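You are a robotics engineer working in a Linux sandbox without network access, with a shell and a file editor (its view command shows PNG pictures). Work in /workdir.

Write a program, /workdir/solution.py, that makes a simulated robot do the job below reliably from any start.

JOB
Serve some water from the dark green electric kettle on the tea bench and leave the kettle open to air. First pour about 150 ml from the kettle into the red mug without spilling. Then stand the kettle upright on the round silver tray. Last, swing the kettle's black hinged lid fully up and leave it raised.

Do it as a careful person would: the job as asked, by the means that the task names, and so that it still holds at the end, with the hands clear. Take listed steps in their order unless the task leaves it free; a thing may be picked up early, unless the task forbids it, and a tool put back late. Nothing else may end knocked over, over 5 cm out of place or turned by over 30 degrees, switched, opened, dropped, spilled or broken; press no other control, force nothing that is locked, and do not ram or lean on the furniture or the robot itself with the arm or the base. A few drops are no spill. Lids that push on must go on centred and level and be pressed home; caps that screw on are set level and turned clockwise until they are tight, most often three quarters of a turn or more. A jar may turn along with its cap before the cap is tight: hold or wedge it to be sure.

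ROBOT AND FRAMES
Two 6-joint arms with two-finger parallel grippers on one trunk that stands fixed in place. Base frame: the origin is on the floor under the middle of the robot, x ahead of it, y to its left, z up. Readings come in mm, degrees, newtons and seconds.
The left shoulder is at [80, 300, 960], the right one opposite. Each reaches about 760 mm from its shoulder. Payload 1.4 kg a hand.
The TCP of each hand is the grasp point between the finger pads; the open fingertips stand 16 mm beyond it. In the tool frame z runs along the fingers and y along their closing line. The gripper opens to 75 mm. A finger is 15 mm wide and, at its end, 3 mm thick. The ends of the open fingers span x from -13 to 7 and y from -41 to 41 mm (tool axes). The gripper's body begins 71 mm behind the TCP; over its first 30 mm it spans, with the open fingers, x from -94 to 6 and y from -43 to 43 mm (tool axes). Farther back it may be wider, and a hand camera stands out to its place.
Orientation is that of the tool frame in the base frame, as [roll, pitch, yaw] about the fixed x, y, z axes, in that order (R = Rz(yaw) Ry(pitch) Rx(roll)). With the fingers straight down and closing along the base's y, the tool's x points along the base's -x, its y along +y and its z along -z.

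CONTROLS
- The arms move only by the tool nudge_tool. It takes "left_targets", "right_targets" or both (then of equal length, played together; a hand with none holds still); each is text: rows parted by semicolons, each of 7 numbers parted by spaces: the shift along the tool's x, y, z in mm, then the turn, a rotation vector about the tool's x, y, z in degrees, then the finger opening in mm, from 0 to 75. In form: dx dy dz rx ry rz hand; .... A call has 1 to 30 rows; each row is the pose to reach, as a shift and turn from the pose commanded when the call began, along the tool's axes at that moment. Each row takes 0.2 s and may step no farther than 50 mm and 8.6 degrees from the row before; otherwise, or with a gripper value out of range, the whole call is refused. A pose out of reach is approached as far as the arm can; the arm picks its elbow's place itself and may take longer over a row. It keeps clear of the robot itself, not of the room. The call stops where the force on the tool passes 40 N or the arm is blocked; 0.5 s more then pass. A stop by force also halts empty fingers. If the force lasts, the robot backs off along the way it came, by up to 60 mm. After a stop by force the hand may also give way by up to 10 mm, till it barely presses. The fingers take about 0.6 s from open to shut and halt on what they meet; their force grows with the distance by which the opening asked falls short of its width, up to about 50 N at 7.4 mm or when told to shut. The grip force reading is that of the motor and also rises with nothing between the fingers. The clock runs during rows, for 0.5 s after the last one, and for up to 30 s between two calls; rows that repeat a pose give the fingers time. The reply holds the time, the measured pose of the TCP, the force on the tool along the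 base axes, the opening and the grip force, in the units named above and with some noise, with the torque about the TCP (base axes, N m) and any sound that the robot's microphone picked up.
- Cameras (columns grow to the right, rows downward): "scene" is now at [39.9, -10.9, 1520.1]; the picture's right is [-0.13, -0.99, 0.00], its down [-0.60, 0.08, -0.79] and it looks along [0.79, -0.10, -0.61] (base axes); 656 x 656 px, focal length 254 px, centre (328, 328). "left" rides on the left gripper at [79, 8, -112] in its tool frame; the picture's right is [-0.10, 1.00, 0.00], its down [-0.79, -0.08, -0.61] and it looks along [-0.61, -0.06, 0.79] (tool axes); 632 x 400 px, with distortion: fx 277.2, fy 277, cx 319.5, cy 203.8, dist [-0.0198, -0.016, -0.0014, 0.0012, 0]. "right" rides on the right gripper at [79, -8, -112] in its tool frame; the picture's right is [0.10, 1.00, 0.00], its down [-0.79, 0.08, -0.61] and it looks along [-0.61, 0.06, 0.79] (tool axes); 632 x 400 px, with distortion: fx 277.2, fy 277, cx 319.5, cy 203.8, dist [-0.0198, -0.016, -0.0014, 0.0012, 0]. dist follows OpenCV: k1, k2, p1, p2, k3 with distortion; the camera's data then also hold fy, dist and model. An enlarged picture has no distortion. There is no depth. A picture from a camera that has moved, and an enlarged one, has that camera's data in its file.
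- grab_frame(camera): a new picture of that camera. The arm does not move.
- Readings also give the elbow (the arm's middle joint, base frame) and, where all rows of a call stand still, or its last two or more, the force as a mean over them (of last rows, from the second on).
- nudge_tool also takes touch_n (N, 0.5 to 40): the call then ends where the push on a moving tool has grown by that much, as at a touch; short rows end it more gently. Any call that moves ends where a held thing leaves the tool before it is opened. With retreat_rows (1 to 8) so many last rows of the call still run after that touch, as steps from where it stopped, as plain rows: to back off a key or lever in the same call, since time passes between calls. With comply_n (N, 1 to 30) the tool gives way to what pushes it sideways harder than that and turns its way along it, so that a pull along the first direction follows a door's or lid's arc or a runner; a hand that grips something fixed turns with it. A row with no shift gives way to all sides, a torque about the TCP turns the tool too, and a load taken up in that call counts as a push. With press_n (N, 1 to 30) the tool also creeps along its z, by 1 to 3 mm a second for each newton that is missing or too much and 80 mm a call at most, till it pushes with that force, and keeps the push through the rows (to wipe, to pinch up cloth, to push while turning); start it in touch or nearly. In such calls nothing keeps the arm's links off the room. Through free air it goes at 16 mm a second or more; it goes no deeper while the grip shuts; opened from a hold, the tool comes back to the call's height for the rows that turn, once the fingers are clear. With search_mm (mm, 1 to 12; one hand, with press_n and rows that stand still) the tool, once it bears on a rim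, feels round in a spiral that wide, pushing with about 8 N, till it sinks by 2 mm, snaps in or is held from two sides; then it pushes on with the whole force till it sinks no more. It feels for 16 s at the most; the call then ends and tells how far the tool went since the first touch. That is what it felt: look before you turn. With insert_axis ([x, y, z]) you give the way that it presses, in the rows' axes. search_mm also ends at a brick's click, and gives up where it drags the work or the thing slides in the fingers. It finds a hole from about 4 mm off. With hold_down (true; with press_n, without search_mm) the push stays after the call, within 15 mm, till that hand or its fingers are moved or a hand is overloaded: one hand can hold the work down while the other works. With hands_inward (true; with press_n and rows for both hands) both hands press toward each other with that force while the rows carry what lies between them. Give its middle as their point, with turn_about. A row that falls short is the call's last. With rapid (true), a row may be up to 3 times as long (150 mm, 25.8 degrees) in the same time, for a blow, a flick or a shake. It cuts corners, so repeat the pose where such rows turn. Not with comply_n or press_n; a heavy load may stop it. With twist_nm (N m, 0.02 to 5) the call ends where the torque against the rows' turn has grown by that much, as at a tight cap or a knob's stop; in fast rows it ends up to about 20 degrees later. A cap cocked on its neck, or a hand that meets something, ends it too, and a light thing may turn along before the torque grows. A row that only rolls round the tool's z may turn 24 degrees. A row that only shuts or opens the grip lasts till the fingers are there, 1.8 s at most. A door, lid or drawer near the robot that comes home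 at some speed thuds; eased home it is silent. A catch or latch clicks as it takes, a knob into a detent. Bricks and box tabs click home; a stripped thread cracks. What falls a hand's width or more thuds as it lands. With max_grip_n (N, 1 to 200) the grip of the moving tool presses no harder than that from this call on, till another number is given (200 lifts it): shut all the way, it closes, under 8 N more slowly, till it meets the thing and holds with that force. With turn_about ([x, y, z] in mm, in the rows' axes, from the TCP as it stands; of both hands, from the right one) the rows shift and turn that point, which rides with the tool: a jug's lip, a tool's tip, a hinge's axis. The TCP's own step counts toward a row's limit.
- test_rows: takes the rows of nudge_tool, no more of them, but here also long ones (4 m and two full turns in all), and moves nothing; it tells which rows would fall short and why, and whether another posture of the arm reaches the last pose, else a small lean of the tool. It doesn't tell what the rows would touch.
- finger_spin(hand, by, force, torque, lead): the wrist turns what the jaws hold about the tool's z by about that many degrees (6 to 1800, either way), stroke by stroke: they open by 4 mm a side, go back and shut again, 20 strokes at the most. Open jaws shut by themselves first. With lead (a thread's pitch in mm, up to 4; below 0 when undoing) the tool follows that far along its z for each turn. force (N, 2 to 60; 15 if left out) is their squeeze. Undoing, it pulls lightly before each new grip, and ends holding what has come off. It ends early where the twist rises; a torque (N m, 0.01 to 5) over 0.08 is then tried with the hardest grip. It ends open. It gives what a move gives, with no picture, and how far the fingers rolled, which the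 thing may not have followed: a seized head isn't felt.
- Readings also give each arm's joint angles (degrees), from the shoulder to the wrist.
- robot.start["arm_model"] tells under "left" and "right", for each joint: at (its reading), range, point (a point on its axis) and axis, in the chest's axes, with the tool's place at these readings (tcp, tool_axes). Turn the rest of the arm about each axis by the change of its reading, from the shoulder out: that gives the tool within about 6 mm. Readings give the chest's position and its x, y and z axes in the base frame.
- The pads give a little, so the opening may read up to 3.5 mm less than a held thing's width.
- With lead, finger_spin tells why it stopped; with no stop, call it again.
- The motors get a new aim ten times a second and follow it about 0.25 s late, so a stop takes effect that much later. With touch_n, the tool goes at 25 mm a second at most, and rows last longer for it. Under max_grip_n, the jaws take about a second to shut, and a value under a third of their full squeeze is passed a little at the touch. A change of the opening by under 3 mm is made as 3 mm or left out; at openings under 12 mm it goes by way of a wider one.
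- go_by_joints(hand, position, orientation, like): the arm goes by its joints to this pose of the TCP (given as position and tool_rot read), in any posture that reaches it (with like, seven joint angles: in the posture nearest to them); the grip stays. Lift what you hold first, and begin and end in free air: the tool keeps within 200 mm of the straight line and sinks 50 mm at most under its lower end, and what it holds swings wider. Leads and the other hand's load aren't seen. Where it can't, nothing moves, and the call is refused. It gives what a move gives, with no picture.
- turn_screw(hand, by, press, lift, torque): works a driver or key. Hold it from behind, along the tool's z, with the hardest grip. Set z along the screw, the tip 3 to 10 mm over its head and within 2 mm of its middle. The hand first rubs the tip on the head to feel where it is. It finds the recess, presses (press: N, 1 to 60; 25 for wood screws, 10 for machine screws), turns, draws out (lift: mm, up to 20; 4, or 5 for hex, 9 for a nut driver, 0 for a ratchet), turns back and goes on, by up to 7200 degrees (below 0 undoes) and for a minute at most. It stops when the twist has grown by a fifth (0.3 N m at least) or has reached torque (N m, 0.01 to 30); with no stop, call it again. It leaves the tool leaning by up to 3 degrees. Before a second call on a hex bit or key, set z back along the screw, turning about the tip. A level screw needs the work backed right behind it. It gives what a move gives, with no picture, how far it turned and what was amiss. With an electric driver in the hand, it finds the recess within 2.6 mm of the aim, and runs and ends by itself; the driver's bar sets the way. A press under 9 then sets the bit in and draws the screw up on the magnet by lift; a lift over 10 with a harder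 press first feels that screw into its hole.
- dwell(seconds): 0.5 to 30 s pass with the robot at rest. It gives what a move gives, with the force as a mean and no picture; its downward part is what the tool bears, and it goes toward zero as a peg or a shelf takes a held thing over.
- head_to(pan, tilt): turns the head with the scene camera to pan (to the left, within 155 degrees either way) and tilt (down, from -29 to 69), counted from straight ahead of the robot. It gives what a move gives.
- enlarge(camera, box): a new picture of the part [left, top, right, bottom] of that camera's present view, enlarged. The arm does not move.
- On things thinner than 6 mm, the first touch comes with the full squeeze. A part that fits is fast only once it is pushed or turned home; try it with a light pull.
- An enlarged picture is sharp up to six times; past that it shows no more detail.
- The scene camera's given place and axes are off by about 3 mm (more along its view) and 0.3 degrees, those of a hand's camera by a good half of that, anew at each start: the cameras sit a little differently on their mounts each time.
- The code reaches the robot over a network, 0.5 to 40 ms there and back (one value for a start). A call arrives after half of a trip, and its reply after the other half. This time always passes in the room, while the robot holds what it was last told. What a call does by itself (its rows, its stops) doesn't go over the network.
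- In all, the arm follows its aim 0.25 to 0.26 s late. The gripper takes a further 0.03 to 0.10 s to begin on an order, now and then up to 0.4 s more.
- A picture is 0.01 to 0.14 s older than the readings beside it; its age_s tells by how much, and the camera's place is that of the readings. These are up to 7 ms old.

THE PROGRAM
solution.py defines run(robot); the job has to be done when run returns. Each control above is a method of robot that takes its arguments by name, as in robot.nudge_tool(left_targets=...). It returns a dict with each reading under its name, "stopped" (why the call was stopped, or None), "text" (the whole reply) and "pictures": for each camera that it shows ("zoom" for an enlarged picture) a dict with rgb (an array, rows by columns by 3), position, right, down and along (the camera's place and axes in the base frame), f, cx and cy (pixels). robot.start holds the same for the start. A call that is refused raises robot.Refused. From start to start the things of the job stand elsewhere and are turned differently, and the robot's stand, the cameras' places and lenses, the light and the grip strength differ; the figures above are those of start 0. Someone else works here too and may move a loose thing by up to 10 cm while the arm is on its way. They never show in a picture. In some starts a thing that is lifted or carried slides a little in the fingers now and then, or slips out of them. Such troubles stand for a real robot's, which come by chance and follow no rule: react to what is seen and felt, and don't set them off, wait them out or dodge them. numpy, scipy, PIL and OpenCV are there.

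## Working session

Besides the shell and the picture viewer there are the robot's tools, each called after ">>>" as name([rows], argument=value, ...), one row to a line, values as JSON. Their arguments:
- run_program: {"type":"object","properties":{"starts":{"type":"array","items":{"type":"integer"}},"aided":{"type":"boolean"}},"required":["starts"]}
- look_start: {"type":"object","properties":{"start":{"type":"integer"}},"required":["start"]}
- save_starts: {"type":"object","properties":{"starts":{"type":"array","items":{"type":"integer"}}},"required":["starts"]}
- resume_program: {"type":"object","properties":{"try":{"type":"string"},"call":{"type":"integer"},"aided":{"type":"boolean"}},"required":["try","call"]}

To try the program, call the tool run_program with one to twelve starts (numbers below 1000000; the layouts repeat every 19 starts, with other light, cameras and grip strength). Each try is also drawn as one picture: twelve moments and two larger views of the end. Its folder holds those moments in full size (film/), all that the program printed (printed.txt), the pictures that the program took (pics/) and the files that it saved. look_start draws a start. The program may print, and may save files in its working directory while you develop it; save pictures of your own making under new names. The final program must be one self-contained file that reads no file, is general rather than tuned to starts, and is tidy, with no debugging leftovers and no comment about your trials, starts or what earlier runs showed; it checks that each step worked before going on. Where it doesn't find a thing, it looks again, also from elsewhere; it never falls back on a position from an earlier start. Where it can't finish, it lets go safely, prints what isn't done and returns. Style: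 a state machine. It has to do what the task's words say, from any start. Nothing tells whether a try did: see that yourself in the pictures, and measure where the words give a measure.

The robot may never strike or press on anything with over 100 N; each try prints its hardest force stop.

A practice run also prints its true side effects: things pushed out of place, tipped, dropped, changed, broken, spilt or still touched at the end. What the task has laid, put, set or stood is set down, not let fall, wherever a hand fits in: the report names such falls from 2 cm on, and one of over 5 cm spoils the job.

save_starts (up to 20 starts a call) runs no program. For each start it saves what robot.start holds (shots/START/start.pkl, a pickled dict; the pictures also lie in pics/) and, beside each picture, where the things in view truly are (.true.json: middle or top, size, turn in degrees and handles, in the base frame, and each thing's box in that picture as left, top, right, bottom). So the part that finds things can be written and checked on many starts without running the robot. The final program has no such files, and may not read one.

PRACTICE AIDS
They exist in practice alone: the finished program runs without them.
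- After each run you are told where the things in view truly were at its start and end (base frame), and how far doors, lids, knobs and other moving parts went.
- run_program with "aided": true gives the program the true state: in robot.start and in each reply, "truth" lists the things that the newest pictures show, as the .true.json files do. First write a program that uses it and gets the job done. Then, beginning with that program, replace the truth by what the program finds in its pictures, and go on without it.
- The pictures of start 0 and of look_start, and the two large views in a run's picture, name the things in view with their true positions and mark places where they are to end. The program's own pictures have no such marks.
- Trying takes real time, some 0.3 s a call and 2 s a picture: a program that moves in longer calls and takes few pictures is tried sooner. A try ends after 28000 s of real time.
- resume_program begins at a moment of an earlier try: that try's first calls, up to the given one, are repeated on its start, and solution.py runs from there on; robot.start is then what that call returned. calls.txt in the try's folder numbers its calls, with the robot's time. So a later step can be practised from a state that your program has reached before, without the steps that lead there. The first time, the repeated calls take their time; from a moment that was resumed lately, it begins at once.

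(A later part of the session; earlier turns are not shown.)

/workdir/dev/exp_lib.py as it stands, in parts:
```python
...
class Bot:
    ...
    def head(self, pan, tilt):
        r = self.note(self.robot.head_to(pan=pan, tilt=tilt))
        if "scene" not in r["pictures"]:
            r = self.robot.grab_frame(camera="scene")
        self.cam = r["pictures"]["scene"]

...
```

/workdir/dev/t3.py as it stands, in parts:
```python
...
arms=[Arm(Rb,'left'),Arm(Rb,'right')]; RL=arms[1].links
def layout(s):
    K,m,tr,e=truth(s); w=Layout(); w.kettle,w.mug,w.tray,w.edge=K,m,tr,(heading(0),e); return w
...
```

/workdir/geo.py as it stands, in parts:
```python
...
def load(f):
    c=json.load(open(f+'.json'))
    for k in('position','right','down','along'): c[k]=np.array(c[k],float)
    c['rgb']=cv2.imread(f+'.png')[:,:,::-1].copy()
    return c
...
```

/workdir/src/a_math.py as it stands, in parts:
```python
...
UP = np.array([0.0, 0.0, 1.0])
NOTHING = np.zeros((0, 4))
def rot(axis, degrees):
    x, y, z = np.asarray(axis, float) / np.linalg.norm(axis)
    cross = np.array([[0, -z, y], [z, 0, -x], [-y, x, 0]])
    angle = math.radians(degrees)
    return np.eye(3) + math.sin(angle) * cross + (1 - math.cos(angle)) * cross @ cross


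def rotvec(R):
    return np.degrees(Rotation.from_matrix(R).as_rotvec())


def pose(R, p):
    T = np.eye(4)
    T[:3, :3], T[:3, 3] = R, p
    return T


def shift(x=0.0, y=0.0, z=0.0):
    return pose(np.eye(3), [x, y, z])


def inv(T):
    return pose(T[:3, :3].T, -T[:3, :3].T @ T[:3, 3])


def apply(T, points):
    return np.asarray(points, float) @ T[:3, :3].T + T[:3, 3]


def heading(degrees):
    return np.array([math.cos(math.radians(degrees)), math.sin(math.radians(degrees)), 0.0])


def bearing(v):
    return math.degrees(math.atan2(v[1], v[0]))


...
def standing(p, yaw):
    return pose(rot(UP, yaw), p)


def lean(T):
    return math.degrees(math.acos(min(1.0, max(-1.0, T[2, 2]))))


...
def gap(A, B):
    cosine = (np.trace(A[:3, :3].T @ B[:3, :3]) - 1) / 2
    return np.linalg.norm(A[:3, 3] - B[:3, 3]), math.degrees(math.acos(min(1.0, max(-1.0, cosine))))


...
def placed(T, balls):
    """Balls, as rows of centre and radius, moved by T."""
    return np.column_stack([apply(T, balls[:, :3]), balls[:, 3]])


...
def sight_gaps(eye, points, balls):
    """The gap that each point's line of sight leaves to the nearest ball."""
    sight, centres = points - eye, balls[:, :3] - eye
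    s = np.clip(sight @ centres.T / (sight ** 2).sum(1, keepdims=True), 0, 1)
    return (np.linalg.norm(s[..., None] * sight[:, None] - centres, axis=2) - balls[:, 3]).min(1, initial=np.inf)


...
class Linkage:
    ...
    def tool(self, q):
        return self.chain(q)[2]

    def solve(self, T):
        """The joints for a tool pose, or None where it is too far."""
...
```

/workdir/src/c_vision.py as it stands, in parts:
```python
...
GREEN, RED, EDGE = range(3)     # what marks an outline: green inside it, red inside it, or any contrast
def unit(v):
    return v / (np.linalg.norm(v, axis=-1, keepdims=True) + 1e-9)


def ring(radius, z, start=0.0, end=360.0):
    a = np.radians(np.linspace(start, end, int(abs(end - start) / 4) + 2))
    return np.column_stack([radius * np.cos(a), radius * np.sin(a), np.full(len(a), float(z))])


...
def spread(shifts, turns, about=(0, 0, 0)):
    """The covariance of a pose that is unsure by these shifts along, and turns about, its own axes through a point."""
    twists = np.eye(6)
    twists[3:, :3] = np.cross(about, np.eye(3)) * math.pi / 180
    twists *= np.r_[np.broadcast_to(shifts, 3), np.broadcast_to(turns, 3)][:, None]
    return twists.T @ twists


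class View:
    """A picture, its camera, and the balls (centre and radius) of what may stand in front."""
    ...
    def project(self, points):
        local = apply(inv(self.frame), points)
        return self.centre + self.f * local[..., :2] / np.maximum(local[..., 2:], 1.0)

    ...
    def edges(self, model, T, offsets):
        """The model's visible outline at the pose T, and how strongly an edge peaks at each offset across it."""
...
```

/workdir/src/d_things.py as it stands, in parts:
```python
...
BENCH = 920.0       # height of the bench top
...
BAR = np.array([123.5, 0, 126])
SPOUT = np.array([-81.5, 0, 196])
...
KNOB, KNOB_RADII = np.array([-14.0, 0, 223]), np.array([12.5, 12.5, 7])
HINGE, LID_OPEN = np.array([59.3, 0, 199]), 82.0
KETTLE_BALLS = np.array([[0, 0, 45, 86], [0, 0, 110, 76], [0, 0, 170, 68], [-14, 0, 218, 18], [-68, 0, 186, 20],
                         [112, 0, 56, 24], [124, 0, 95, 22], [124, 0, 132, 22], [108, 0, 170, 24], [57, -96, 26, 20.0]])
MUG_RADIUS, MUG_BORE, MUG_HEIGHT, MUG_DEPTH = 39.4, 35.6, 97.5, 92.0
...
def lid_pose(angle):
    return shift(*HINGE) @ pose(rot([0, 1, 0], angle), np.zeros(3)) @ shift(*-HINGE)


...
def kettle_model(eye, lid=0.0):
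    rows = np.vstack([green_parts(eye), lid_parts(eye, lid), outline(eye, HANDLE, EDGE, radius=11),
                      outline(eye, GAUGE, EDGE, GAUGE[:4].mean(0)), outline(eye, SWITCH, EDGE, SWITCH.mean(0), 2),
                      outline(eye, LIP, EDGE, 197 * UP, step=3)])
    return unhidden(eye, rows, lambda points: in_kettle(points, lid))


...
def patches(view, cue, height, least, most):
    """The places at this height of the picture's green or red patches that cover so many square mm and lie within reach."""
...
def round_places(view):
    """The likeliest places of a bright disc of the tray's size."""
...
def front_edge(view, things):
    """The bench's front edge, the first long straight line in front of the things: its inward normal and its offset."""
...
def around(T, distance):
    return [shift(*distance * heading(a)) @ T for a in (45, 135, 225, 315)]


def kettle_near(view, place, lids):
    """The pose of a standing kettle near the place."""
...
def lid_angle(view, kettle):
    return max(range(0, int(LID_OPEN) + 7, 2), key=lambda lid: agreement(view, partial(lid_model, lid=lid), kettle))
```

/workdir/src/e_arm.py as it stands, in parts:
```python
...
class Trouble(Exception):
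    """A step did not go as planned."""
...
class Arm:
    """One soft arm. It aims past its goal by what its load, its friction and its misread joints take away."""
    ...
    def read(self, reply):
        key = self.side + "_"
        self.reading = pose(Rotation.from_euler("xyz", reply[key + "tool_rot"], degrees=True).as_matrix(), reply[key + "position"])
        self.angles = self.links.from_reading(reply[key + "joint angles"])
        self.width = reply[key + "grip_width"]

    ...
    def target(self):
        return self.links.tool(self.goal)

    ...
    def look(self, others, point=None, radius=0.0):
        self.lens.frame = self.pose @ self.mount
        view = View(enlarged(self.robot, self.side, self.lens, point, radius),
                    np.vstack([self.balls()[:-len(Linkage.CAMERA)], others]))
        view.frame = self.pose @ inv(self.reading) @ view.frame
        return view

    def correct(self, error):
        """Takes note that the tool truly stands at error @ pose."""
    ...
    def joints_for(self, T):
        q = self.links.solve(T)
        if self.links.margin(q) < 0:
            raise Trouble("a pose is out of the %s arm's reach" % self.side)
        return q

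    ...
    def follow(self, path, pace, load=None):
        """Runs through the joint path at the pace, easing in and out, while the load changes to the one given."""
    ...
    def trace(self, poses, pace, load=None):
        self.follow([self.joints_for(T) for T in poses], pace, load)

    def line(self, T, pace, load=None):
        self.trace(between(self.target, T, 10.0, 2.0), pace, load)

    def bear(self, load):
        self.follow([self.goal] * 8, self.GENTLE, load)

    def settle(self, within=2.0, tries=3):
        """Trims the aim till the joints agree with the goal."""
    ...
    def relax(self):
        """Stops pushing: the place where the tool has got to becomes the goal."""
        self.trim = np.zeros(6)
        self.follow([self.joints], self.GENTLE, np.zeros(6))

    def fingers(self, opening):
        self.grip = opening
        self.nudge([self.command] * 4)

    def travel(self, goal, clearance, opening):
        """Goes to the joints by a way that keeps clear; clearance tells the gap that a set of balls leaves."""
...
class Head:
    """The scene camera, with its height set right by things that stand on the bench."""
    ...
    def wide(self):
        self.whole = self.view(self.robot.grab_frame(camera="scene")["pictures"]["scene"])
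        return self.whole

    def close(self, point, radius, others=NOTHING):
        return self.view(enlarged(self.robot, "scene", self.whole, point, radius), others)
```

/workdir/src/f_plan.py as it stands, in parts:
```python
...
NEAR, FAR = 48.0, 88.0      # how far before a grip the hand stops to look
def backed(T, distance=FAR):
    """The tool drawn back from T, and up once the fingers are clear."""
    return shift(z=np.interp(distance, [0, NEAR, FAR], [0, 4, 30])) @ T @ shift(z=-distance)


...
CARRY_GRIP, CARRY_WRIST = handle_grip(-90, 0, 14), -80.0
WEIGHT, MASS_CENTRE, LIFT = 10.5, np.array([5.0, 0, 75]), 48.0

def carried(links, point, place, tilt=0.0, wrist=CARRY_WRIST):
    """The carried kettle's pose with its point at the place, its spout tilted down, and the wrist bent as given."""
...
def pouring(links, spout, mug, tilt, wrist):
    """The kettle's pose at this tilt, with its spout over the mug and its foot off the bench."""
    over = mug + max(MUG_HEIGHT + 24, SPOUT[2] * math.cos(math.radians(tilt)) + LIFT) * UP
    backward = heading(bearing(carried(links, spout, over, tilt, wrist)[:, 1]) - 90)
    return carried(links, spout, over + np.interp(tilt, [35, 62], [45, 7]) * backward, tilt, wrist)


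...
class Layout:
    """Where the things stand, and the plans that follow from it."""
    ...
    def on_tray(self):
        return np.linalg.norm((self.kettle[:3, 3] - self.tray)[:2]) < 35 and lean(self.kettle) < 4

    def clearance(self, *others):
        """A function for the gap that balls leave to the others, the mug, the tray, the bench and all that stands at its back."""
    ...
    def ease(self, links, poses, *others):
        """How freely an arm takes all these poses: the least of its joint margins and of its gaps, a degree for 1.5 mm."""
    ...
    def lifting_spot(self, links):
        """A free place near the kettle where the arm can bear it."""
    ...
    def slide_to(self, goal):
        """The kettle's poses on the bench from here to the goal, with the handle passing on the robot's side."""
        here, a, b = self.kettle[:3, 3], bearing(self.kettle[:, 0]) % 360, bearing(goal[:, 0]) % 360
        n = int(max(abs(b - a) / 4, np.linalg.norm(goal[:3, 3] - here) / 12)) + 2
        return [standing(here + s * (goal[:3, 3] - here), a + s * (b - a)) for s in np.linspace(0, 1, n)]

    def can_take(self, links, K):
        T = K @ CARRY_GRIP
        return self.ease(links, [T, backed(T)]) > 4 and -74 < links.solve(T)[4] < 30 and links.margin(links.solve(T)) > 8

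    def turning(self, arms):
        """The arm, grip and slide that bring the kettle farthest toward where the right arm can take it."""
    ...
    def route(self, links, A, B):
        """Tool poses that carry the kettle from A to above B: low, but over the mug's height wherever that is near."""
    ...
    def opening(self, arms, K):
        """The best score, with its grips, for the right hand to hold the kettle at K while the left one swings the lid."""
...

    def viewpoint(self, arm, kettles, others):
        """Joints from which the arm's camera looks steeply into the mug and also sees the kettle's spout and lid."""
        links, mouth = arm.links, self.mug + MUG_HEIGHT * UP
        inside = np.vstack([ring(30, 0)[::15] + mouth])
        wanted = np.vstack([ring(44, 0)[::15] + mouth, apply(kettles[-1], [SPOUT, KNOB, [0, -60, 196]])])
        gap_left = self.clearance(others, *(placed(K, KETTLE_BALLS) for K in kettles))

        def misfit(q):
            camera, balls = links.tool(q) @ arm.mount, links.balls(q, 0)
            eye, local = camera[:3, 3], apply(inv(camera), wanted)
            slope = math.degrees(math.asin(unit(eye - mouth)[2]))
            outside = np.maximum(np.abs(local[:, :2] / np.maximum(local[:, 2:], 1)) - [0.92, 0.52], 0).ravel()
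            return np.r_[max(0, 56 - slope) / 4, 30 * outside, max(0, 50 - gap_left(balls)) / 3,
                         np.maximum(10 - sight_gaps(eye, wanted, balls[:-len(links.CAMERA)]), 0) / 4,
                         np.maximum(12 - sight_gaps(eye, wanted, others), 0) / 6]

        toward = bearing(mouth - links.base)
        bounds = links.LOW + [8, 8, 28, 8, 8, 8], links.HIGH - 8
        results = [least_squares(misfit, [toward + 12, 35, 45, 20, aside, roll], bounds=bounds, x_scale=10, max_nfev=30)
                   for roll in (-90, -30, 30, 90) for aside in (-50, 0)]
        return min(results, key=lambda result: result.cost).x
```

```bash
cd /workdir; python3 - <<'E'
p='/workdir/src/f_plan.py'; s=open(p).read()
a=s.index("    def viewpoint(")
s=s[:a]+'''    def pouring_range(self, links, spout):
        """The wrist's bend for pouring, the most that reaches, and the least tilt at which the kettle can stand before the mug."""
        def margin(tilt, wrist):
            return links.margin(links.solve(pouring(links, spout, self.mug, tilt, wrist) @ CARRY_GRIP))

        wrist = max(range(-72, -19, 6), key=lambda wrist: min(8, margin(70, wrist), margin(LAST_TILT, wrist)))
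        return wrist, max(range(40, 66, 5), key=lambda tilt: min(8, margin(tilt, wrist)))

    def viewpoint(self, arm, kettles, others):
        """Joints from which the arm's camera looks steeply into the mug and also sees the last kettle's spout and knob."""
        links, mouth = arm.links, self.mug + MUG_HEIGHT * UP
        wanted = np.vstack([ring(44, 0)[::15] + mouth, apply(kettles[-1], [SPOUT, KNOB])])
        gap_left = self.clearance(others, *(placed(K, KETTLE_BALLS) for K in kettles))

        def misfit(q):
            camera, balls = links.tool(q) @ arm.mount, links.balls(q, 0)
            eye, local = camera[:3, 3], apply(inv(camera), wanted)
            slope = math.degrees(math.asin(unit(eye - mouth)[2]))
            outside = np.maximum(np.abs(local[:, :2] / np.maximum(local[:, 2:], 1)) - [0.9, 0.52], 0).ravel()
            return np.r_[max(0, 54 - slope) / 3, 30 * outside, max(0, 40 - gap_left(balls)) / 2,
                         np.maximum(4 - sight_gaps(eye, wanted, balls[:-len(links.CAMERA)]), 0) / 3,
                         np.maximum(10 - sight_gaps(eye, wanted, others), 0) / 6]

        toward = bearing(mouth - links.base)
        bounds = links.LOW + [8, 8, 27, 8, 8, 6], links.HIGH - 6
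        results = [least_squares(misfit, [toward + 10, 40, 32, 20, aside, roll], bounds=bounds, x_scale=10, max_nfev=40)
                   for roll in (-105, -35, 35, 105) for aside in (-30, 20)]
        return min(results, key=lambda result: result.cost).x
'''
s=s.replace("LIFT = 10.5, np.array([5.0, 0, 75]), 48.0","LIFT, LAST_TILT = 10.5, np.array([5.0, 0, 75]), 48.0, 104.0")
open(p,'w').write(s)
E
cat > dev/t6.py <<'E'
__name__='x'
exec(open('/workdir/dev/t3.py').read())
L=arms[0]; LL=L.links
for s in range(19):
    w=layout(s); t=time.time()
    wr,t0=w.pouring_range(RL,SPOUT)
    A=shift(z=LIFT)@carried(RL,np.zeros(3),w.lifting_spot(RL))@CARRY_GRIP
    r=w.route(RL,A,pouring(RL,SPOUT,w.mug,t0,wr)@CARRY_GRIP)
    back=w.route(RL,pouring(RL,SPOUT,w.mug,max(t0,55),wr)@CARRY_GRIP,carried(RL,np.zeros(3),w.tray+LIFT*UP)@CARRY_GRIP)
    Ks=[r[-1]@inv(CARRY_GRIP)]+[pouring(RL,SPOUT,w.mug,a,wr) for a in (max(t0,50),70,100,85)]
    others=np.vstack([RL.balls(RL.solve(K@CARRY_GRIP),22) for K in Ks])
    q=w.viewpoint(L,Ks,others); C=LL.tool(q)@L.mount; mouth=w.mug+MUG_HEIGHT*UP
    g=w.clearance(others,*(placed(K,KETTLE_BALLS) for K in Ks))(LL.balls(q,0))
    vis=[]
    for K in Ks:
        P=apply(K,kettle_model(apply(inv(K),C[:3,3]))[:,:3]); loc=apply(inv(C),P)
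        ok=(np.abs(loc[:,:2]/loc[:,2:])<[1.1,.7]).all(1)&(loc[:,2]>0)&(sight_gaps(C[:3,3],P,np.vstack([LL.balls(q,0)[:-3],RL.balls(RL.solve(K@CARRY_GRIP),22)]))>0)
        vis.append(int(ok.sum()))
    m=apply(inv(C),mouth)
    print(s,wr,t0,'route',int(w.ease(RL,r)),int(w.ease(RL,back)),'q',q.round(),'elev %d dist %d gap %d'%(math.degrees(math.asin(unit(C[:3,3]-mouth)[2])),np.linalg.norm(C[:3,3]-mouth),g),vis,(m[:2]/m[2]),'%.1fs'%(time.time()-t))
E
python3 dev/t6.py
```

```text
0 -72 40 route 8 7 q [-36.  43.  32.  10. -35. 105.] elev 41 dist 474 gap 39 [165, 263, 304, 183, 293] [-0.7 -0. ] 0.5s
1 -72 40 route 8 8 q [-36.  41.  32.   7. -45. 111.] elev 48 dist 479 gap 40 [171, 211, 259, 152, 252] [-0.8  0.2] 0.5s
2 -66 40 route 8 7 q [-30.  51.  29. -14. -57. 112.] elev 45 dist 468 gap 39 [232, 285, 288, 134, 262] [-0.8  0.2] 0.6s
3 -48 40 route 8 8 q [-32.  34.  31.  26. -22. 108.] elev 49 dist 467 gap 39 [192, 325, 363, 193, 284] [-0.8 -0. ] 0.5s
4 -72 40 route 8 8 q [-30.  43.  30.  -2. -55. 112.] elev 50 dist 486 gap 39 [174, 198, 237, 166, 218] [-0.8  0.3] 0.6s
5 -72 40 route 8 7 q [-38.  40.  32.  10. -41. 111.] elev 48 dist 478 gap 39 [166, 206, 263, 152, 252] [-0.8  0.1] 0.6s
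6 -72 40 route 8 7 q [-46.  31.  29.  31.  -2. 103.] elev 51 dist 484 gap 39 [23, 101, 182, 165, 212] [-0.8  0.2] 0.5s
7 -72 40 route 8 8 q [-31.  42.  31.   4. -46. 110.] elev 48 dist 481 gap 40 [163, 181, 243, 150, 237] [-0.8  0.2] 0.6s
8 -72 40 route 8 7 q [-45.  33.  30.  25. -13. 107.] elev 51 dist 487 gap 39 [35, 108, 185, 166, 214] [-0.8  0.2] 0.5s
9 -72 40 route 8 8 q [-41.  30.  30.  35. -20. 108.] elev 53 dist 472 gap 39 [123, 196, 275, 169, 258] [-0.8  0.1] 0.6s
10 -72 40 route 8 7 q [-36.  45.  31.  -2. -49. 110.] elev 47 dist 476 gap 39 [174, 227, 257, 137, 248] [-0.8  0.2] 0.6s
11 -72 40 route 8 7 q [-41.  44.  31.   4. -42. 107.] elev 45 dist 468 gap 39 [174, 267, 286, 127, 274] [-0.8  0.1] 0.5s
12 -66 40 route 8 7 q [-54.  38.  31.  21.  -5.  95.] elev 39 dist 489 gap 44 [318, 378, 304, 176, 249] [-0.8 -0.4] 0.5s
13 -72 40 route 8 7 q [-38.  41.  29.   7. -39. 111.] elev 49 dist 485 gap 40 [126, 159, 235, 158, 218] [-0.8  0.3] 0.6s
14 -72 40 route 8 7 q [-55.  31.  29.  31.   1. 105.] elev 51 dist 485 gap 39 [23, 100, 180, 168, 212] [-0.8  0.2] 0.5s
15 -72 40 route 8 7 q [-43.  33.  29.  25. -14. 107.] elev 51 dist 486 gap 40 [39, 109, 190, 166, 216] [-0.8  0.2] 0.5s
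16 -72 40 route 8 8 q [-37.  40.  31.   6. -39. 111.] elev 50 dist 487 gap 39 [116, 134, 212, 165, 213] [-0.8  0.3] 0.6s
17 -72 40 route 8 7 q [-37.  36.  30.  17. -37. 109.] elev 51 dist 483 gap 40 [89, 121, 189, 205, 203] [-0.8  0.3] 0.6s
18 -72 40 route 8 7 q [-35.  41.  31.   7. -41. 109.] elev 47 dist 478 gap 39 [158, 183, 255, 141, 240] [-0.8  0.2] 0.5s
```

```bash
cd /workdir; cat > src/g_job.py <<'E'

# ---------------------------------------------------------------- the job

SERVING, ML_PER_DEGREE = 150.0, 21.0
HANDLE_OPENING, KNOB_OPENING = 54.0, 50.0


class Job:
    """A state machine. Each state does one step, checks it, and returns the next state."""

    def __init__(self, robot):
        self.robot = robot
        self.left, self.right = self.arms = Arm(robot, "left"), Arm(robot, "right")
        self.head, self.layout = Head(robot, self.arms), Layout()
        self.engaged = set()        # the arms whose fingers are at the kettle
        self.held = None            # the kettle's pose in the right tool's frame, while it is carried
        self.tipping = None         # the kettle's tilt, while it stands before the mug
        self.wrist = CARRY_WRIST
        self.water, self.served, self.lid_tries, self.troubles, self.rounds = 0.0, False, 0, 0, 0

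    def run(self):
        state = self.prepare
        while state:
            try:
                state = state()
            except (Trouble, self.robot.Refused) as trouble:
                print("Trouble in %s: %s" % (state.__name__, trouble))
                self.troubles += 1
                state = self.recover if self.troubles < 9 else None
        print("\n".join("Not done: " + step for step in self.steps_left()) or "Done: about %.0f ml poured." % self.water)

    def steps_left(self):
        layout = self.layout
        known = layout.kettle is not None and layout.tray is not None
        steps = {"pouring the water into the mug": self.served, "standing the kettle on the tray": known and layout.on_tray(),
                 "raising the lid": layout.lid > LID_OPEN - 7}
        return [step for step, done in steps.items() if not done]

    # ------------------------------------------------------------ states

    def prepare(self):
        for arm in self.arms:
            arm.follow(list(np.linspace(arm.goal, arm.rest, 30)[1:]), Arm.FREE)
        return self.survey

    def survey(self):
        layout = self.layout
        kettle = mug = tray = None
        for pan, tilt in ((0, 45), (22, 40), (-22, 40), (0, 58)):
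            self.robot.head_to(pan=pan, tilt=tilt)
            self.head.wide()
            kettle = self.find_kettle() if kettle is None else kettle
            mug = self.find_mug() if mug is None else mug
            tray = self.find_tray() if tray is None else tray
            if kettle is not None and mug is not None and tray is not None:
                break
        else:
            raise Trouble("the kettle, the mug and the tray are not all to be seen")
        layout.kettle, layout.mug, layout.tray = kettle, mug, tray
        layout.edge = layout.edge or front_edge(self.head.whole, [kettle[:3, 3], mug, tray])
        self.rounds += 1
        if not self.steps_left() or self.rounds > 16 or self.troubles > 5:
            return None
        if self.served and layout.on_tray():
            return self.open_lid
        return self.take if layout.can_take(self.right.links, kettle) else self.turn

    def turn(self):
        """Slides the kettle round on the bench so that the right hand can take it."""
        arm, grip, path = self.layout.turning(self.arms)
        self.grasp(arm, grip, HANDLE_OPENING)
        self.slide(arm, grip, path)
        self.let_go(arm)
        self.park(arm)
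        return self.survey

    def take(self):
        right, layout = self.right, self.layout
        self.grasp(right, CARRY_GRIP, HANDLE_OPENING)
        self.slide(right, CARRY_GRIP, layout.slide_to(carried(right.links, np.zeros(3), layout.lifting_spot(right.links))))
        self.held = inv(CARRY_GRIP)
        right.line(shift(z=LIFT) @ right.target, Arm.LOADED, np.r_[WEIGHT * UP, 0, 0, 0])
        right.settle(5)
        self.check_load()
        return self.place if self.served else self.carry

    def carry(self):
        """Brings the kettle, tilted but not yet pouring, above the place from which it pours."""
        right, layout = self.right, self.layout
        self.head.wide()
        mug = self.find_mug()
        layout.mug = layout.mug if mug is None else mug
        self.wrist, tilt = layout.pouring_range(right.links, self.spout())
        right.trace(layout.route(right.links, right.target, self.tipped(layout.mug, tilt)), Arm.LOADED)
        self.tipping = tilt
        right.settle(5)
        return self.aim

    def aim(self):
        """Sets the left camera over the mug and finds the mug from there."""
        left, right, layout = self.left, self.right, self.layout
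        tools = [right.target] + [self.tipped(layout.mug, tilt) for tilt in (self.tipping, 70, 100, 85)]
        others = np.vstack([right.links.balls(right.joints_for(T), right.width) for T in tools])
        left.travel(layout.viewpoint(left, [T @ self.held for T in tools], others),
                    layout.clearance(right.balls(), placed(right.pose @ self.held, KETTLE_BALLS)), 0.0)
        left.settle()
        view = left.look(right.balls())
        believed = right.pose @ self.held
        mug = self.mug_in(view, [shift(*place[:2], BENCH) for place in patches(view, RED, BENCH + 45, 1500, 14000)[:3]])
        kettle = best_fit(view, kettle_model, [shift(*mug[:3, 3] - layout.mug) @ believed] + around(believed, 20),
                          spread(20, 3, SPOUT))
        if kettle is not None:
            left.correct(shift(*apply(believed, SPOUT) - apply(kettle, SPOUT)))
            mug = shift(*apply(believed, SPOUT) - apply(kettle, SPOUT)) @ mug
        moved = np.linalg.norm((mug[:3, 3] - layout.mug)[:2])
        layout.mug = np.r_[mug[:2, 3], BENCH]
        if moved > 45:
            self.park(left)
            return self.carry
        self.seen = mug, believed
        return self.pour

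    def pour(self):
        """Tilts in steps that cannot overfill the mug, keeping the spout over it, till the mug holds the serving."""
        left, right, layout = self.left, self.right, self.layout
        mug, kettle = self.seen
        in_hand, place = inv(right.pose) @ kettle, layout.mug
        right.line(self.tipped(place, self.tipping), Arm.LOADED)
        right.settle(3)
        for _ in range(120):
            mouth = apply(mug, MUG_HEIGHT * UP)
            view = left.look(right.balls(), (mouth + apply(right.pose @ in_hand, [-40, 0, 190])) / 2, 135)
            mug = self.mug_in(view, [mug])
            kettle = best_fit(view, kettle_model, [right.pose @ in_hand], spread(8, 3, SPOUT))
            if kettle is None:
                raise Trouble("the kettle is not seen over the mug")
            in_hand = inv(right.pose) @ kettle
            view.balls = np.vstack([view.balls, placed(kettle, KETTLE_BALLS[2:4])])
            least, most = water_in(view, mug)
            self.water = max(self.water, least)
            if self.water > SERVING - 6 or self.tipping >= LAST_TILT:
                break
            miss = (apply(right.target @ self.held, SPOUT) - place) - (apply(kettle, SPOUT) - apply(mug, MUG_HEIGHT * UP) + MUG_HEIGHT * UP)
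            place = place + 0.8 * miss
            step = max(min(8, 60 - self.tipping), np.clip(0.75 * (SERVING - most) / ML_PER_DEGREE, 0.3, 2))
            self.tip(place, self.tipping + step * (np.linalg.norm(miss) < 9))
            if self.tipping > 60:
                right.read(self.robot.dwell(seconds=2.5))
        self.served = self.water > SERVING - 20
        self.tip(place, layout.pouring_range(right.links, self.spout())[1])
        self.tipping = None
        self.park(left)
        return self.place

    def place(self):
        right, layout = self.right, self.layout
        self.head.wide()
        tray = self.find_tray()
        layout.tray = layout.tray if tray is None else tray
        right.trace(layout.route(right.links, right.target, carried(right.links, np.zeros(3), layout.tray + LIFT * UP) @ CARRY_GRIP), Arm.LOADED)
        right.settle(5)
        self.check_load()
        self.set_down(layout.tray + 4 * UP)
        self.park(right)
        return self.survey

    def open_lid(self):
        left, right, layout = self.left, self.right, self.layout
        score, hold, knob = layout.opening(self.arms, layout.kettle)
        if score < 0:
            raise Trouble("the hands cannot get at the lid")
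        self.lid_tries += 1
        self.grasp(right, hold, HANDLE_OPENING)
        right.relax()
        self.grasp(left, lid_pose(layout.lid) @ knob, KNOB_OPENING)
        left.relax()
        K = layout.kettle
        hold, knob = inv(K) @ right.pose, inv(K @ lid_pose(layout.lid)) @ left.pose
        left.centre, right.centre = apply(inv(knob), KNOB), apply(inv(hold), [0, 0, 100])
        right.bear(np.r_[-5 * UP, 0, 0, 0])
        lead = 0
        while layout.lid < 15:
            lead += 4
            if lead > 48:
                raise Trouble("the lid does not give")
            left.line(K @ lid_pose(lead) @ knob, Arm.CREEP, np.r_[min(6, lead / 2) * UP, 0, 0, 0])
            arm = apply(hold @ inv(right.pose) @ left.pose @ inv(knob), KNOB) - HINGE
            layout.lid = bearing([-arm[0], arm[2]]) - bearing([HINGE[0] - KNOB[0], KNOB[2] - HINGE[2]])
        left.line(K @ lid_pose(layout.lid) @ knob, Arm.CREEP, np.zeros(6))
        left.trace([K @ lid_pose(a) @ knob for a in np.linspace(layout.lid, LID_OPEN + 6, 20)], Arm.CREEP)
        layout.lid = LID_OPEN
        left.settle(3, 1)
        self.let_go(left)
        self.park(left)
        self.let_go(right)
        self.park(right)
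        return self.survey

    def recover(self):
        raise SystemExit

    # ------------------------------------------------------------ looking

    def find_kettle(self):
        for place in patches(self.head.whole, GREEN, BENCH + 85, 3000, 60000)[:3]:
            view = self.head.close(place + 40 * UP, 240)
            kettle = kettle_near(view, place, (0.0, LID_OPEN) if self.lid_tries else (0.0,))
            if kettle is None:
                continue
            if self.lid_tries:
                self.layout.lid = lid_angle(view, kettle)
            if self.layout.kettle is None:
                self.head.rise += BENCH - kettle[2, 3]
                self.head.whole.frame[2, 3] += BENCH - kettle[2, 3]
                kettle[2, 3] = BENCH
            return standing(kettle[:3, 3], bearing(kettle[:, 0]))

    def find_mug(self):
        for place in patches(self.head.whole, RED, BENCH + 45, 1500, 14000)[:4]:
            view = self.head.close(place, 130, self.kettle_balls())
            mug = best_fit(view, mug_model, around(shift(*place[:2], BENCH), 15), spread([20, 20, 1], [0.3, 0.3, 0.01]))
            if mug is not None:
                return np.r_[mug[:2, 3], BENCH]

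    def find_tray(self):
        for place in round_places(self.head.whole):
            view = self.head.close(place, 170, self.kettle_balls())
            tray = best_fit(view, tray_model, [shift(*place[:2], BENCH)], spread([12, 12, 1], [0.3, 0.3, 0.01]))
            if tray is not None:
                return np.r_[tray[:2, 3], BENCH]

    def mug_in(self, view, guesses):
        mug = best_fit(view, mug_model, guesses + around(shift(*self.layout.mug), 20), spread(20, [2, 2, 0.01], MUG_HEIGHT * UP))
        if mug is None:
            raise Trouble("the left camera does not see the mug")
        return mug

    def kettle_balls(self):
        if self.held is not None:
            return placed(self.right.pose @ self.held, KETTLE_BALLS)
        return NOTHING if self.layout.kettle is None else self.layout.kettle_balls()

    def check_load(self):
        """Sees that the kettle hangs in the hand, and how."""
        believed = self.right.pose @ self.held
        view = self.head.close(apply(believed, 110 * UP), 200)
        kettle = best_fit(view, kettle_model, [believed] + around(believed, 12), spread(10, 4, BAR))
        if kettle is None or self.right.width < 12:
            raise Trouble("the kettle is not seen in the hand")
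        self.held = inv(self.right.pose) @ kettle

    # ------------------------------------------------------------ handling

    def other(self, arm):
        return self.right if arm is self.left else self.left

    def spout(self):
        """Where the spout is, in the frame of a kettle held just as planned."""
        return apply(CARRY_GRIP @ self.held, SPOUT)

    def tipped(self, mug, tilt):
        return pouring(self.right.links, self.spout(), mug, tilt, self.wrist) @ CARRY_GRIP

    def tip(self, mug, tilt):
        tilts = np.linspace(self.tipping, tilt, int(abs(tilt - self.tipping) / 2) + 2)[1:]
        self.right.trace([self.tipped(mug, t) for t in tilts], Arm.CREEP if tilt >= self.tipping else Arm.LOADED,
                         np.r_[(WEIGHT - self.water / 100) * UP, 0, 0, 0])
        self.tipping = tilt

    def grasp(self, arm, grip, opening):
        """Takes the kettle by the grip, lining the hand up by its camera on the way."""
        layout, others = self.layout, self.other(arm).balls()
        K, model = layout.kettle, partial(kettle_model, lid=layout.lid)
        arm.travel(arm.joints_for(backed(K @ grip)), layout.clearance(layout.kettle_balls(), others), opening)
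        self.engaged.add(arm)
        for distance, unsure in ((FAR, spread(15, 3, BAR)), (NEAR, spread(5, 1.5, BAR))):
            arm.line(backed(K @ grip, distance), Arm.GENTLE)
            arm.settle()
            seen = best_fit(arm.look(others), model, [K] + around(K, 15) * (distance == FAR), unsure)
            if seen is None or gap(K @ grip, seen @ grip)[0] > (45 if distance == FAR else 15):
                raise Trouble("the kettle is not where it was")
            arm.correct(K @ inv(seen))
        arm.line(K @ grip, Arm.GENTLE)
        arm.settle()
        arm.fingers(0.0)
        if not 14 < arm.width < 32:
            raise Trouble("the %s hand holds %.0f mm" % (arm.side, arm.width))

    def slide(self, arm, grip, path):
        """Slides the kettle over the bench, bearing a part of its weight."""
        arm.centre = apply(inv(grip), MASS_CENTRE)
        arm.bear(np.r_[6 * UP, 0, 0, 0])
        arm.trace([K @ grip for K in path], Arm.LOADED)
        self.layout.kettle = standing(np.r_[(arm.pose @ inv(grip))[:2, 3], BENCH], bearing((arm.pose @ inv(grip))[:, 0]))

    def set_down(self, place):
        right = self.right
        K = standing(place, bearing((right.pose @ self.held)[:, 0]))
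        right.line(shift(z=25) @ K @ inv(self.held), Arm.LOADED)
        right.settle(3)
        right.line(K @ inv(self.held), Arm.CREEP)
        right.trim = np.zeros(6)
        right.bear(np.zeros(6))
        self.layout.kettle, self.held = K, None
        self.let_go(right)

    def let_go(self, arm):
        if arm.grip < arm.width:
            arm.relax()
            arm.fingers(arm.width + 8)
        arm.fingers(HANDLE_OPENING)
        T = arm.target
        arm.trace([backed(T, distance) for distance in np.linspace(0, FAR, 10)[1:]], Arm.GENTLE)
        self.engaged.discard(arm)

    def park(self, arm):
        arm.travel(arm.rest, self.layout.clearance(self.kettle_balls(), self.other(arm).balls()), arm.grip)


def run(robot):
    Job(robot).run()
E
cat > src/y_dev.py <<'E'

import pickle, inspect, time, traceback
np.set_printoptions(precision=1, suppress=True, linewidth=220)
MODEL = {"kettle c": (29, 0, 98), "kettle h": (122.6, 0, 113), "kettle lid c": (1, 0.5, 199), "kettle lid h": (-15, 0, 222),
         "kettle lid p": (59.3, 0, 199), "ax": (59.3, 100, 199), "kettle switch c": (53, -96.7, 22), "kettle switch h": (56, -101, 26), "kettle switch p": (34.2, -63, 22)}
D = {"n": 0, "calls": 0, "clock": 0, "fits": 0}

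def thing(name):
    t = [x for x in D.get("truth") or [] if x["name"] == name and "centre" in x]
    return t[0] if t else None

def true_kettle():
    p = {}
    for x in D.get("truth") or []:
        if x["name"].startswith("kettle") and "centre" in x:
            p[x["name"] + " c"] = x["centre"]
            p[x["name"] + " h"] = x["handles"][0]
            if "pivot" in x:
                p[x["name"] + " p"] = x["pivot"]
            if x["name"] == "kettle lid":
                p["ax"] = np.array(x["pivot"]) + 100 * np.array(x["axis"])
                if abs(x["now"]) > 1:
                    del p["kettle lid c"], p["kettle lid h"]
    if len(p) < 4:
        return None
    A = np.array([MODEL[k] for k in p], float)
    B = np.array([p[k] for k in p], float)
    R = Rotation.align_vectors(B - B.mean(0), A - A.mean(0))[0].as_matrix()
    return pose(R, B.mean(0) - R @ A.mean(0))

def true_mug():
    m = thing("mug")
    return None if m is None else np.array(m["centre"]) - 19.5 * heading(m["yaw"]) - 49 * UP

def say(*a):
    print("%4d %5.1f" % (D["calls"], D["clock"]), *a, file=LOG, flush=True)

def kdesc():
    K = true_kettle()
    if K is None: return ""
    lid = thing("kettle lid")
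    return "trueK %s yaw %.0f lean %.1f lid %s" % (K[:3, 3], bearing(K[:, 0]), lean(K), lid and lid["now"])

class Spy:
    def __init__(self, robot):
        self.r, self.start, self.Refused = robot, robot.start, robot.Refused
        D["truth"] = robot.start.get("truth")
    def __getattr__(self, name):
        def call(**k):
            D["calls"] += 1
            r = getattr(self.r, name)(**k)
            D["clock"] = r.get("clock", D["clock"])
            if r.get("truth"):
                names = {x["name"] for x in r["truth"]}
                D["truth"] = r["truth"] + [x for x in D["truth"] if x["name"] not in names and not x["name"].startswith("kettle")]
            if r.get("heard"): say("heard", r["heard"])
            if r.get("stopped"): say("STOPPED", r["stopped"])
            D["reply"] = r
            return r
        return call

_View_init = View.__init__
def _vi(self, picture, balls):
    _View_init(self, picture, balls); self.rgb, self.call = picture["rgb"], D["calls"]
View.__init__ = _vi

def overlay(view, model, T):
    im = getattr(view, "im", None)
    if im is None: im = view.im = (255 * (np.asarray(view.rgb) / 255.) ** 0.75).astype(np.uint8)[:, :, ::-1].copy()
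    off = np.linspace(-3, 3, 25)
    rows, peaks = view.edges(model, T, off)
    if len(rows):
        for (u, v), o in zip(view.project(apply(T, rows[:, :3])), (peaks @ np.exp(-0.5 * (off / 0.6) ** 2)) > 0.15):
            cv2.circle(im, (int(round(u * 4)), int(round(v * 4))), 4, (0, 255, 255) if o else (255, 0, 255), -1, cv2.LINE_AA, 2)
    cv2.imwrite("fit_%03d.jpg" % view.call, im)

_fit = fit
def fit(*a, **k):
    r = _fit(*a, **k); D.setdefault("last", []).append(r); return r

_best_fit = best_fit
def best_fit(view, model, guesses, *a, **k):
    D["last"] = []
    T = _best_fit(view, model, guesses, *a, **k)
    B, found, total = max(D["last"], key=lambda r: r[1] / max(r[2], 80))
    name = getattr(model, "__name__", "kettle_model")[:-6]
    extra = ""
    if name == "kettle" and true_kettle() is not None:
        E = inv(true_kettle()) @ B
        extra = "vs true %s %s" % (apply(B, BAR) - apply(true_kettle(), BAR), rotvec(E[:3, :3]))
    if name == "mug" and true_mug() is not None:
        extra = "vs true %s" % (B[:3, 3] - true_mug())
    say("  fit", inspect.stack()[1].function, name, "%d/%d" % (found, total), "FAIL" if T is None else "", B[:3, 3], "moved %.0f/%.1f" % gap(guesses[0], B), extra)
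    if name != "body": overlay(view, model, B)
    return T
_water_in = water_in
def water_in(view, mug):
    r = _water_in(view, mug); j = D["job"]
    K, m = true_kettle(), true_mug()
    say("  WATER tilt %.1f" % j.tipping, np.array(r), "" if K is None or m is None else "lean %.1f spout %s" % (lean(K), rot(UP, -bearing(-K[:, 0] + K[:, 2])) @ (apply(K, SPOUT) - m)),
        "err", j.right.pose[:3, 3] - j.right.target[:3, 3])
    return r

def traced_call(cls, name, after=None):
    f = getattr(cls, name)
    def g(self, *a, **k):
        if after is None: say("==", name, kdesc())
        r = f(self, *a, **k)
        if after: after(self, *a)
        return r
    g.__name__ = name
    setattr(cls, name, g)

def armdesc(arm):
    return "%s pos %s err %s dq %s lag %.0f w %.1f load %s" % (arm.side, arm.pose[:3, 3], arm.pose[:3, 3] - arm.target[:3, 3], arm.joints - arm.goal, gap(arm.pose, arm.command)[0], arm.width, arm.load[:3])

for name in "prepare survey turn take carry aim pour place open_lid recover".split():
    traced_call(Job, name)
traced_call(Arm, "follow", lambda arm, *a: say("    mv", armdesc(arm), kdesc() if arm in D["job"].engaged else ""))
traced_call(Arm, "fingers", lambda arm, o: say("  fingers", o, armdesc(arm), kdesc()))
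traced_call(Arm, "correct", lambda arm, e: say("  correct", arm.side, "bias", arm.bias))

def run(robot):
    global LOG
    LOG = open("log.txt", "w")
    D.update(calls=0, clock=0)
    job = D["job"] = Job(Spy(robot))
    try:
        job.run()
    except SystemExit:
        pass
    except Exception:
        traceback.print_exc(file=LOG); print("CRASH", traceback.format_exc()[-300:])
    say("end", kdesc())
E
cat > build.sh <<'E'
#!/bin/bash
cd /workdir; cat src/a_math.py src/c_vision.py src/d_things.py src/e_arm.py src/f_plan.py src/g_job.py > solution.py
for f in "$@"; do cat $f >> solution.py; done; python3 -m py_compile solution.py
E
chmod +x build.sh; ./build.sh src/y_dev.py; wc solution.py
```

```text
 1370  8066 64887 solution.py
```

>>> run_program(starts=[1], aided=true)

```text
start 1: the program ran to its end; ended at 179 s after 111 calls; force stops 0; side effects: kettle is still touched; picture: runs/027_start1/film.png
truly, at the start (base frame, mm): kettle middle [550.0, 149.0, 1018.0], turned -90.0 degrees; mug middle [531.0, -308.0, 969.0], turned 104.0 degrees; serving tray top [550.0, -60.0, 922.0], turned 0.0 degrees; kettle lid middle [551.0, 177.0, 1119.0], turned to -0.0 degrees (shut 0.0, open 82.0); kettle switch middle [453.0, 125.0, 942.0], turned to -0.0 degrees (shut 0.0, open 14.0); saucer middle [670.0, 280.0, 928.0], turned -115.0 degrees; spoons drawer middle [528.0, 121.0, 764.0], slid to 0.0 (shut 0.0, open 336.0); tokens drawer middle [528.0, -330.0, 764.0], slid to 0.0 (shut 0.0, open 336.0); tea glass middle [660.0, -380.0, 966.0], turned 150.0 degrees; serving tray middle [550.0, -60.0, 930.0], turned 0.0 degrees
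truly, at the end (base frame, mm): kettle middle [536.0, -98.0, 1120.0], turned -143.0 degrees; mug middle [531.0, -308.0, 969.0], turned 104.0 degrees; serving tray top [550.0, -60.0, 922.0], turned 0.0 degrees; kettle lid middle [570.0, -97.0, 1219.0], turned to -0.0 degrees (shut 0.0, open 82.0); kettle switch middle [451.0, -25.0, 1064.0], turned to -0.0 degrees (shut 0.0, open 14.0); serving tray middle [550.0, -60.0, 930.0], turned 0.0 degrees; tea glass middle [660.0, -380.0, 966.0], turned 150.0 degrees; coffee pot middle [749.0, -139.0, 972.0], turned -80.0 degrees; coffee pot middle [748.0, -265.0, 978.0], turned -85.0 degrees; tokens drawer middle [528.0, -330.0, 764.0], slid to 0.0 (shut 0.0, open 336.0)
truly, parts that move: kettle lid turns from 0 (shut) to 82 (open) degrees: -0 at the start, -0 to -0 on the way, -0 at the end; kettle switch turns from 0 (shut) to 14 (open) degrees: -0 at the start, -0 to -0 on the way, -0 at the end; spoons drawer slides from 0 (shut) to 336 (open) mm: 0 at the start, 0 to 0 on the way, 0 at the end; tokens drawer slides from 0 (shut) to 336 (open) mm: 0 at the start, 0 to 0 on the way, 0 at the end; coffee plate dial turns from 0 (shut) to 160 (open) degrees: 0 at the start, 0 to 0 on the way, 0 at the end; coffee plunger slides from 0 (shut) to 12 (open) mm: -0 at the start, -0 to -0 on the way, -0 at the end; sugar plunger slides from 0 (shut) to 12 (open) mm: -0 at the start, -0 to -0 on the way, -0 at the end
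Trouble in place: a pose is out of the right arm's reach
```

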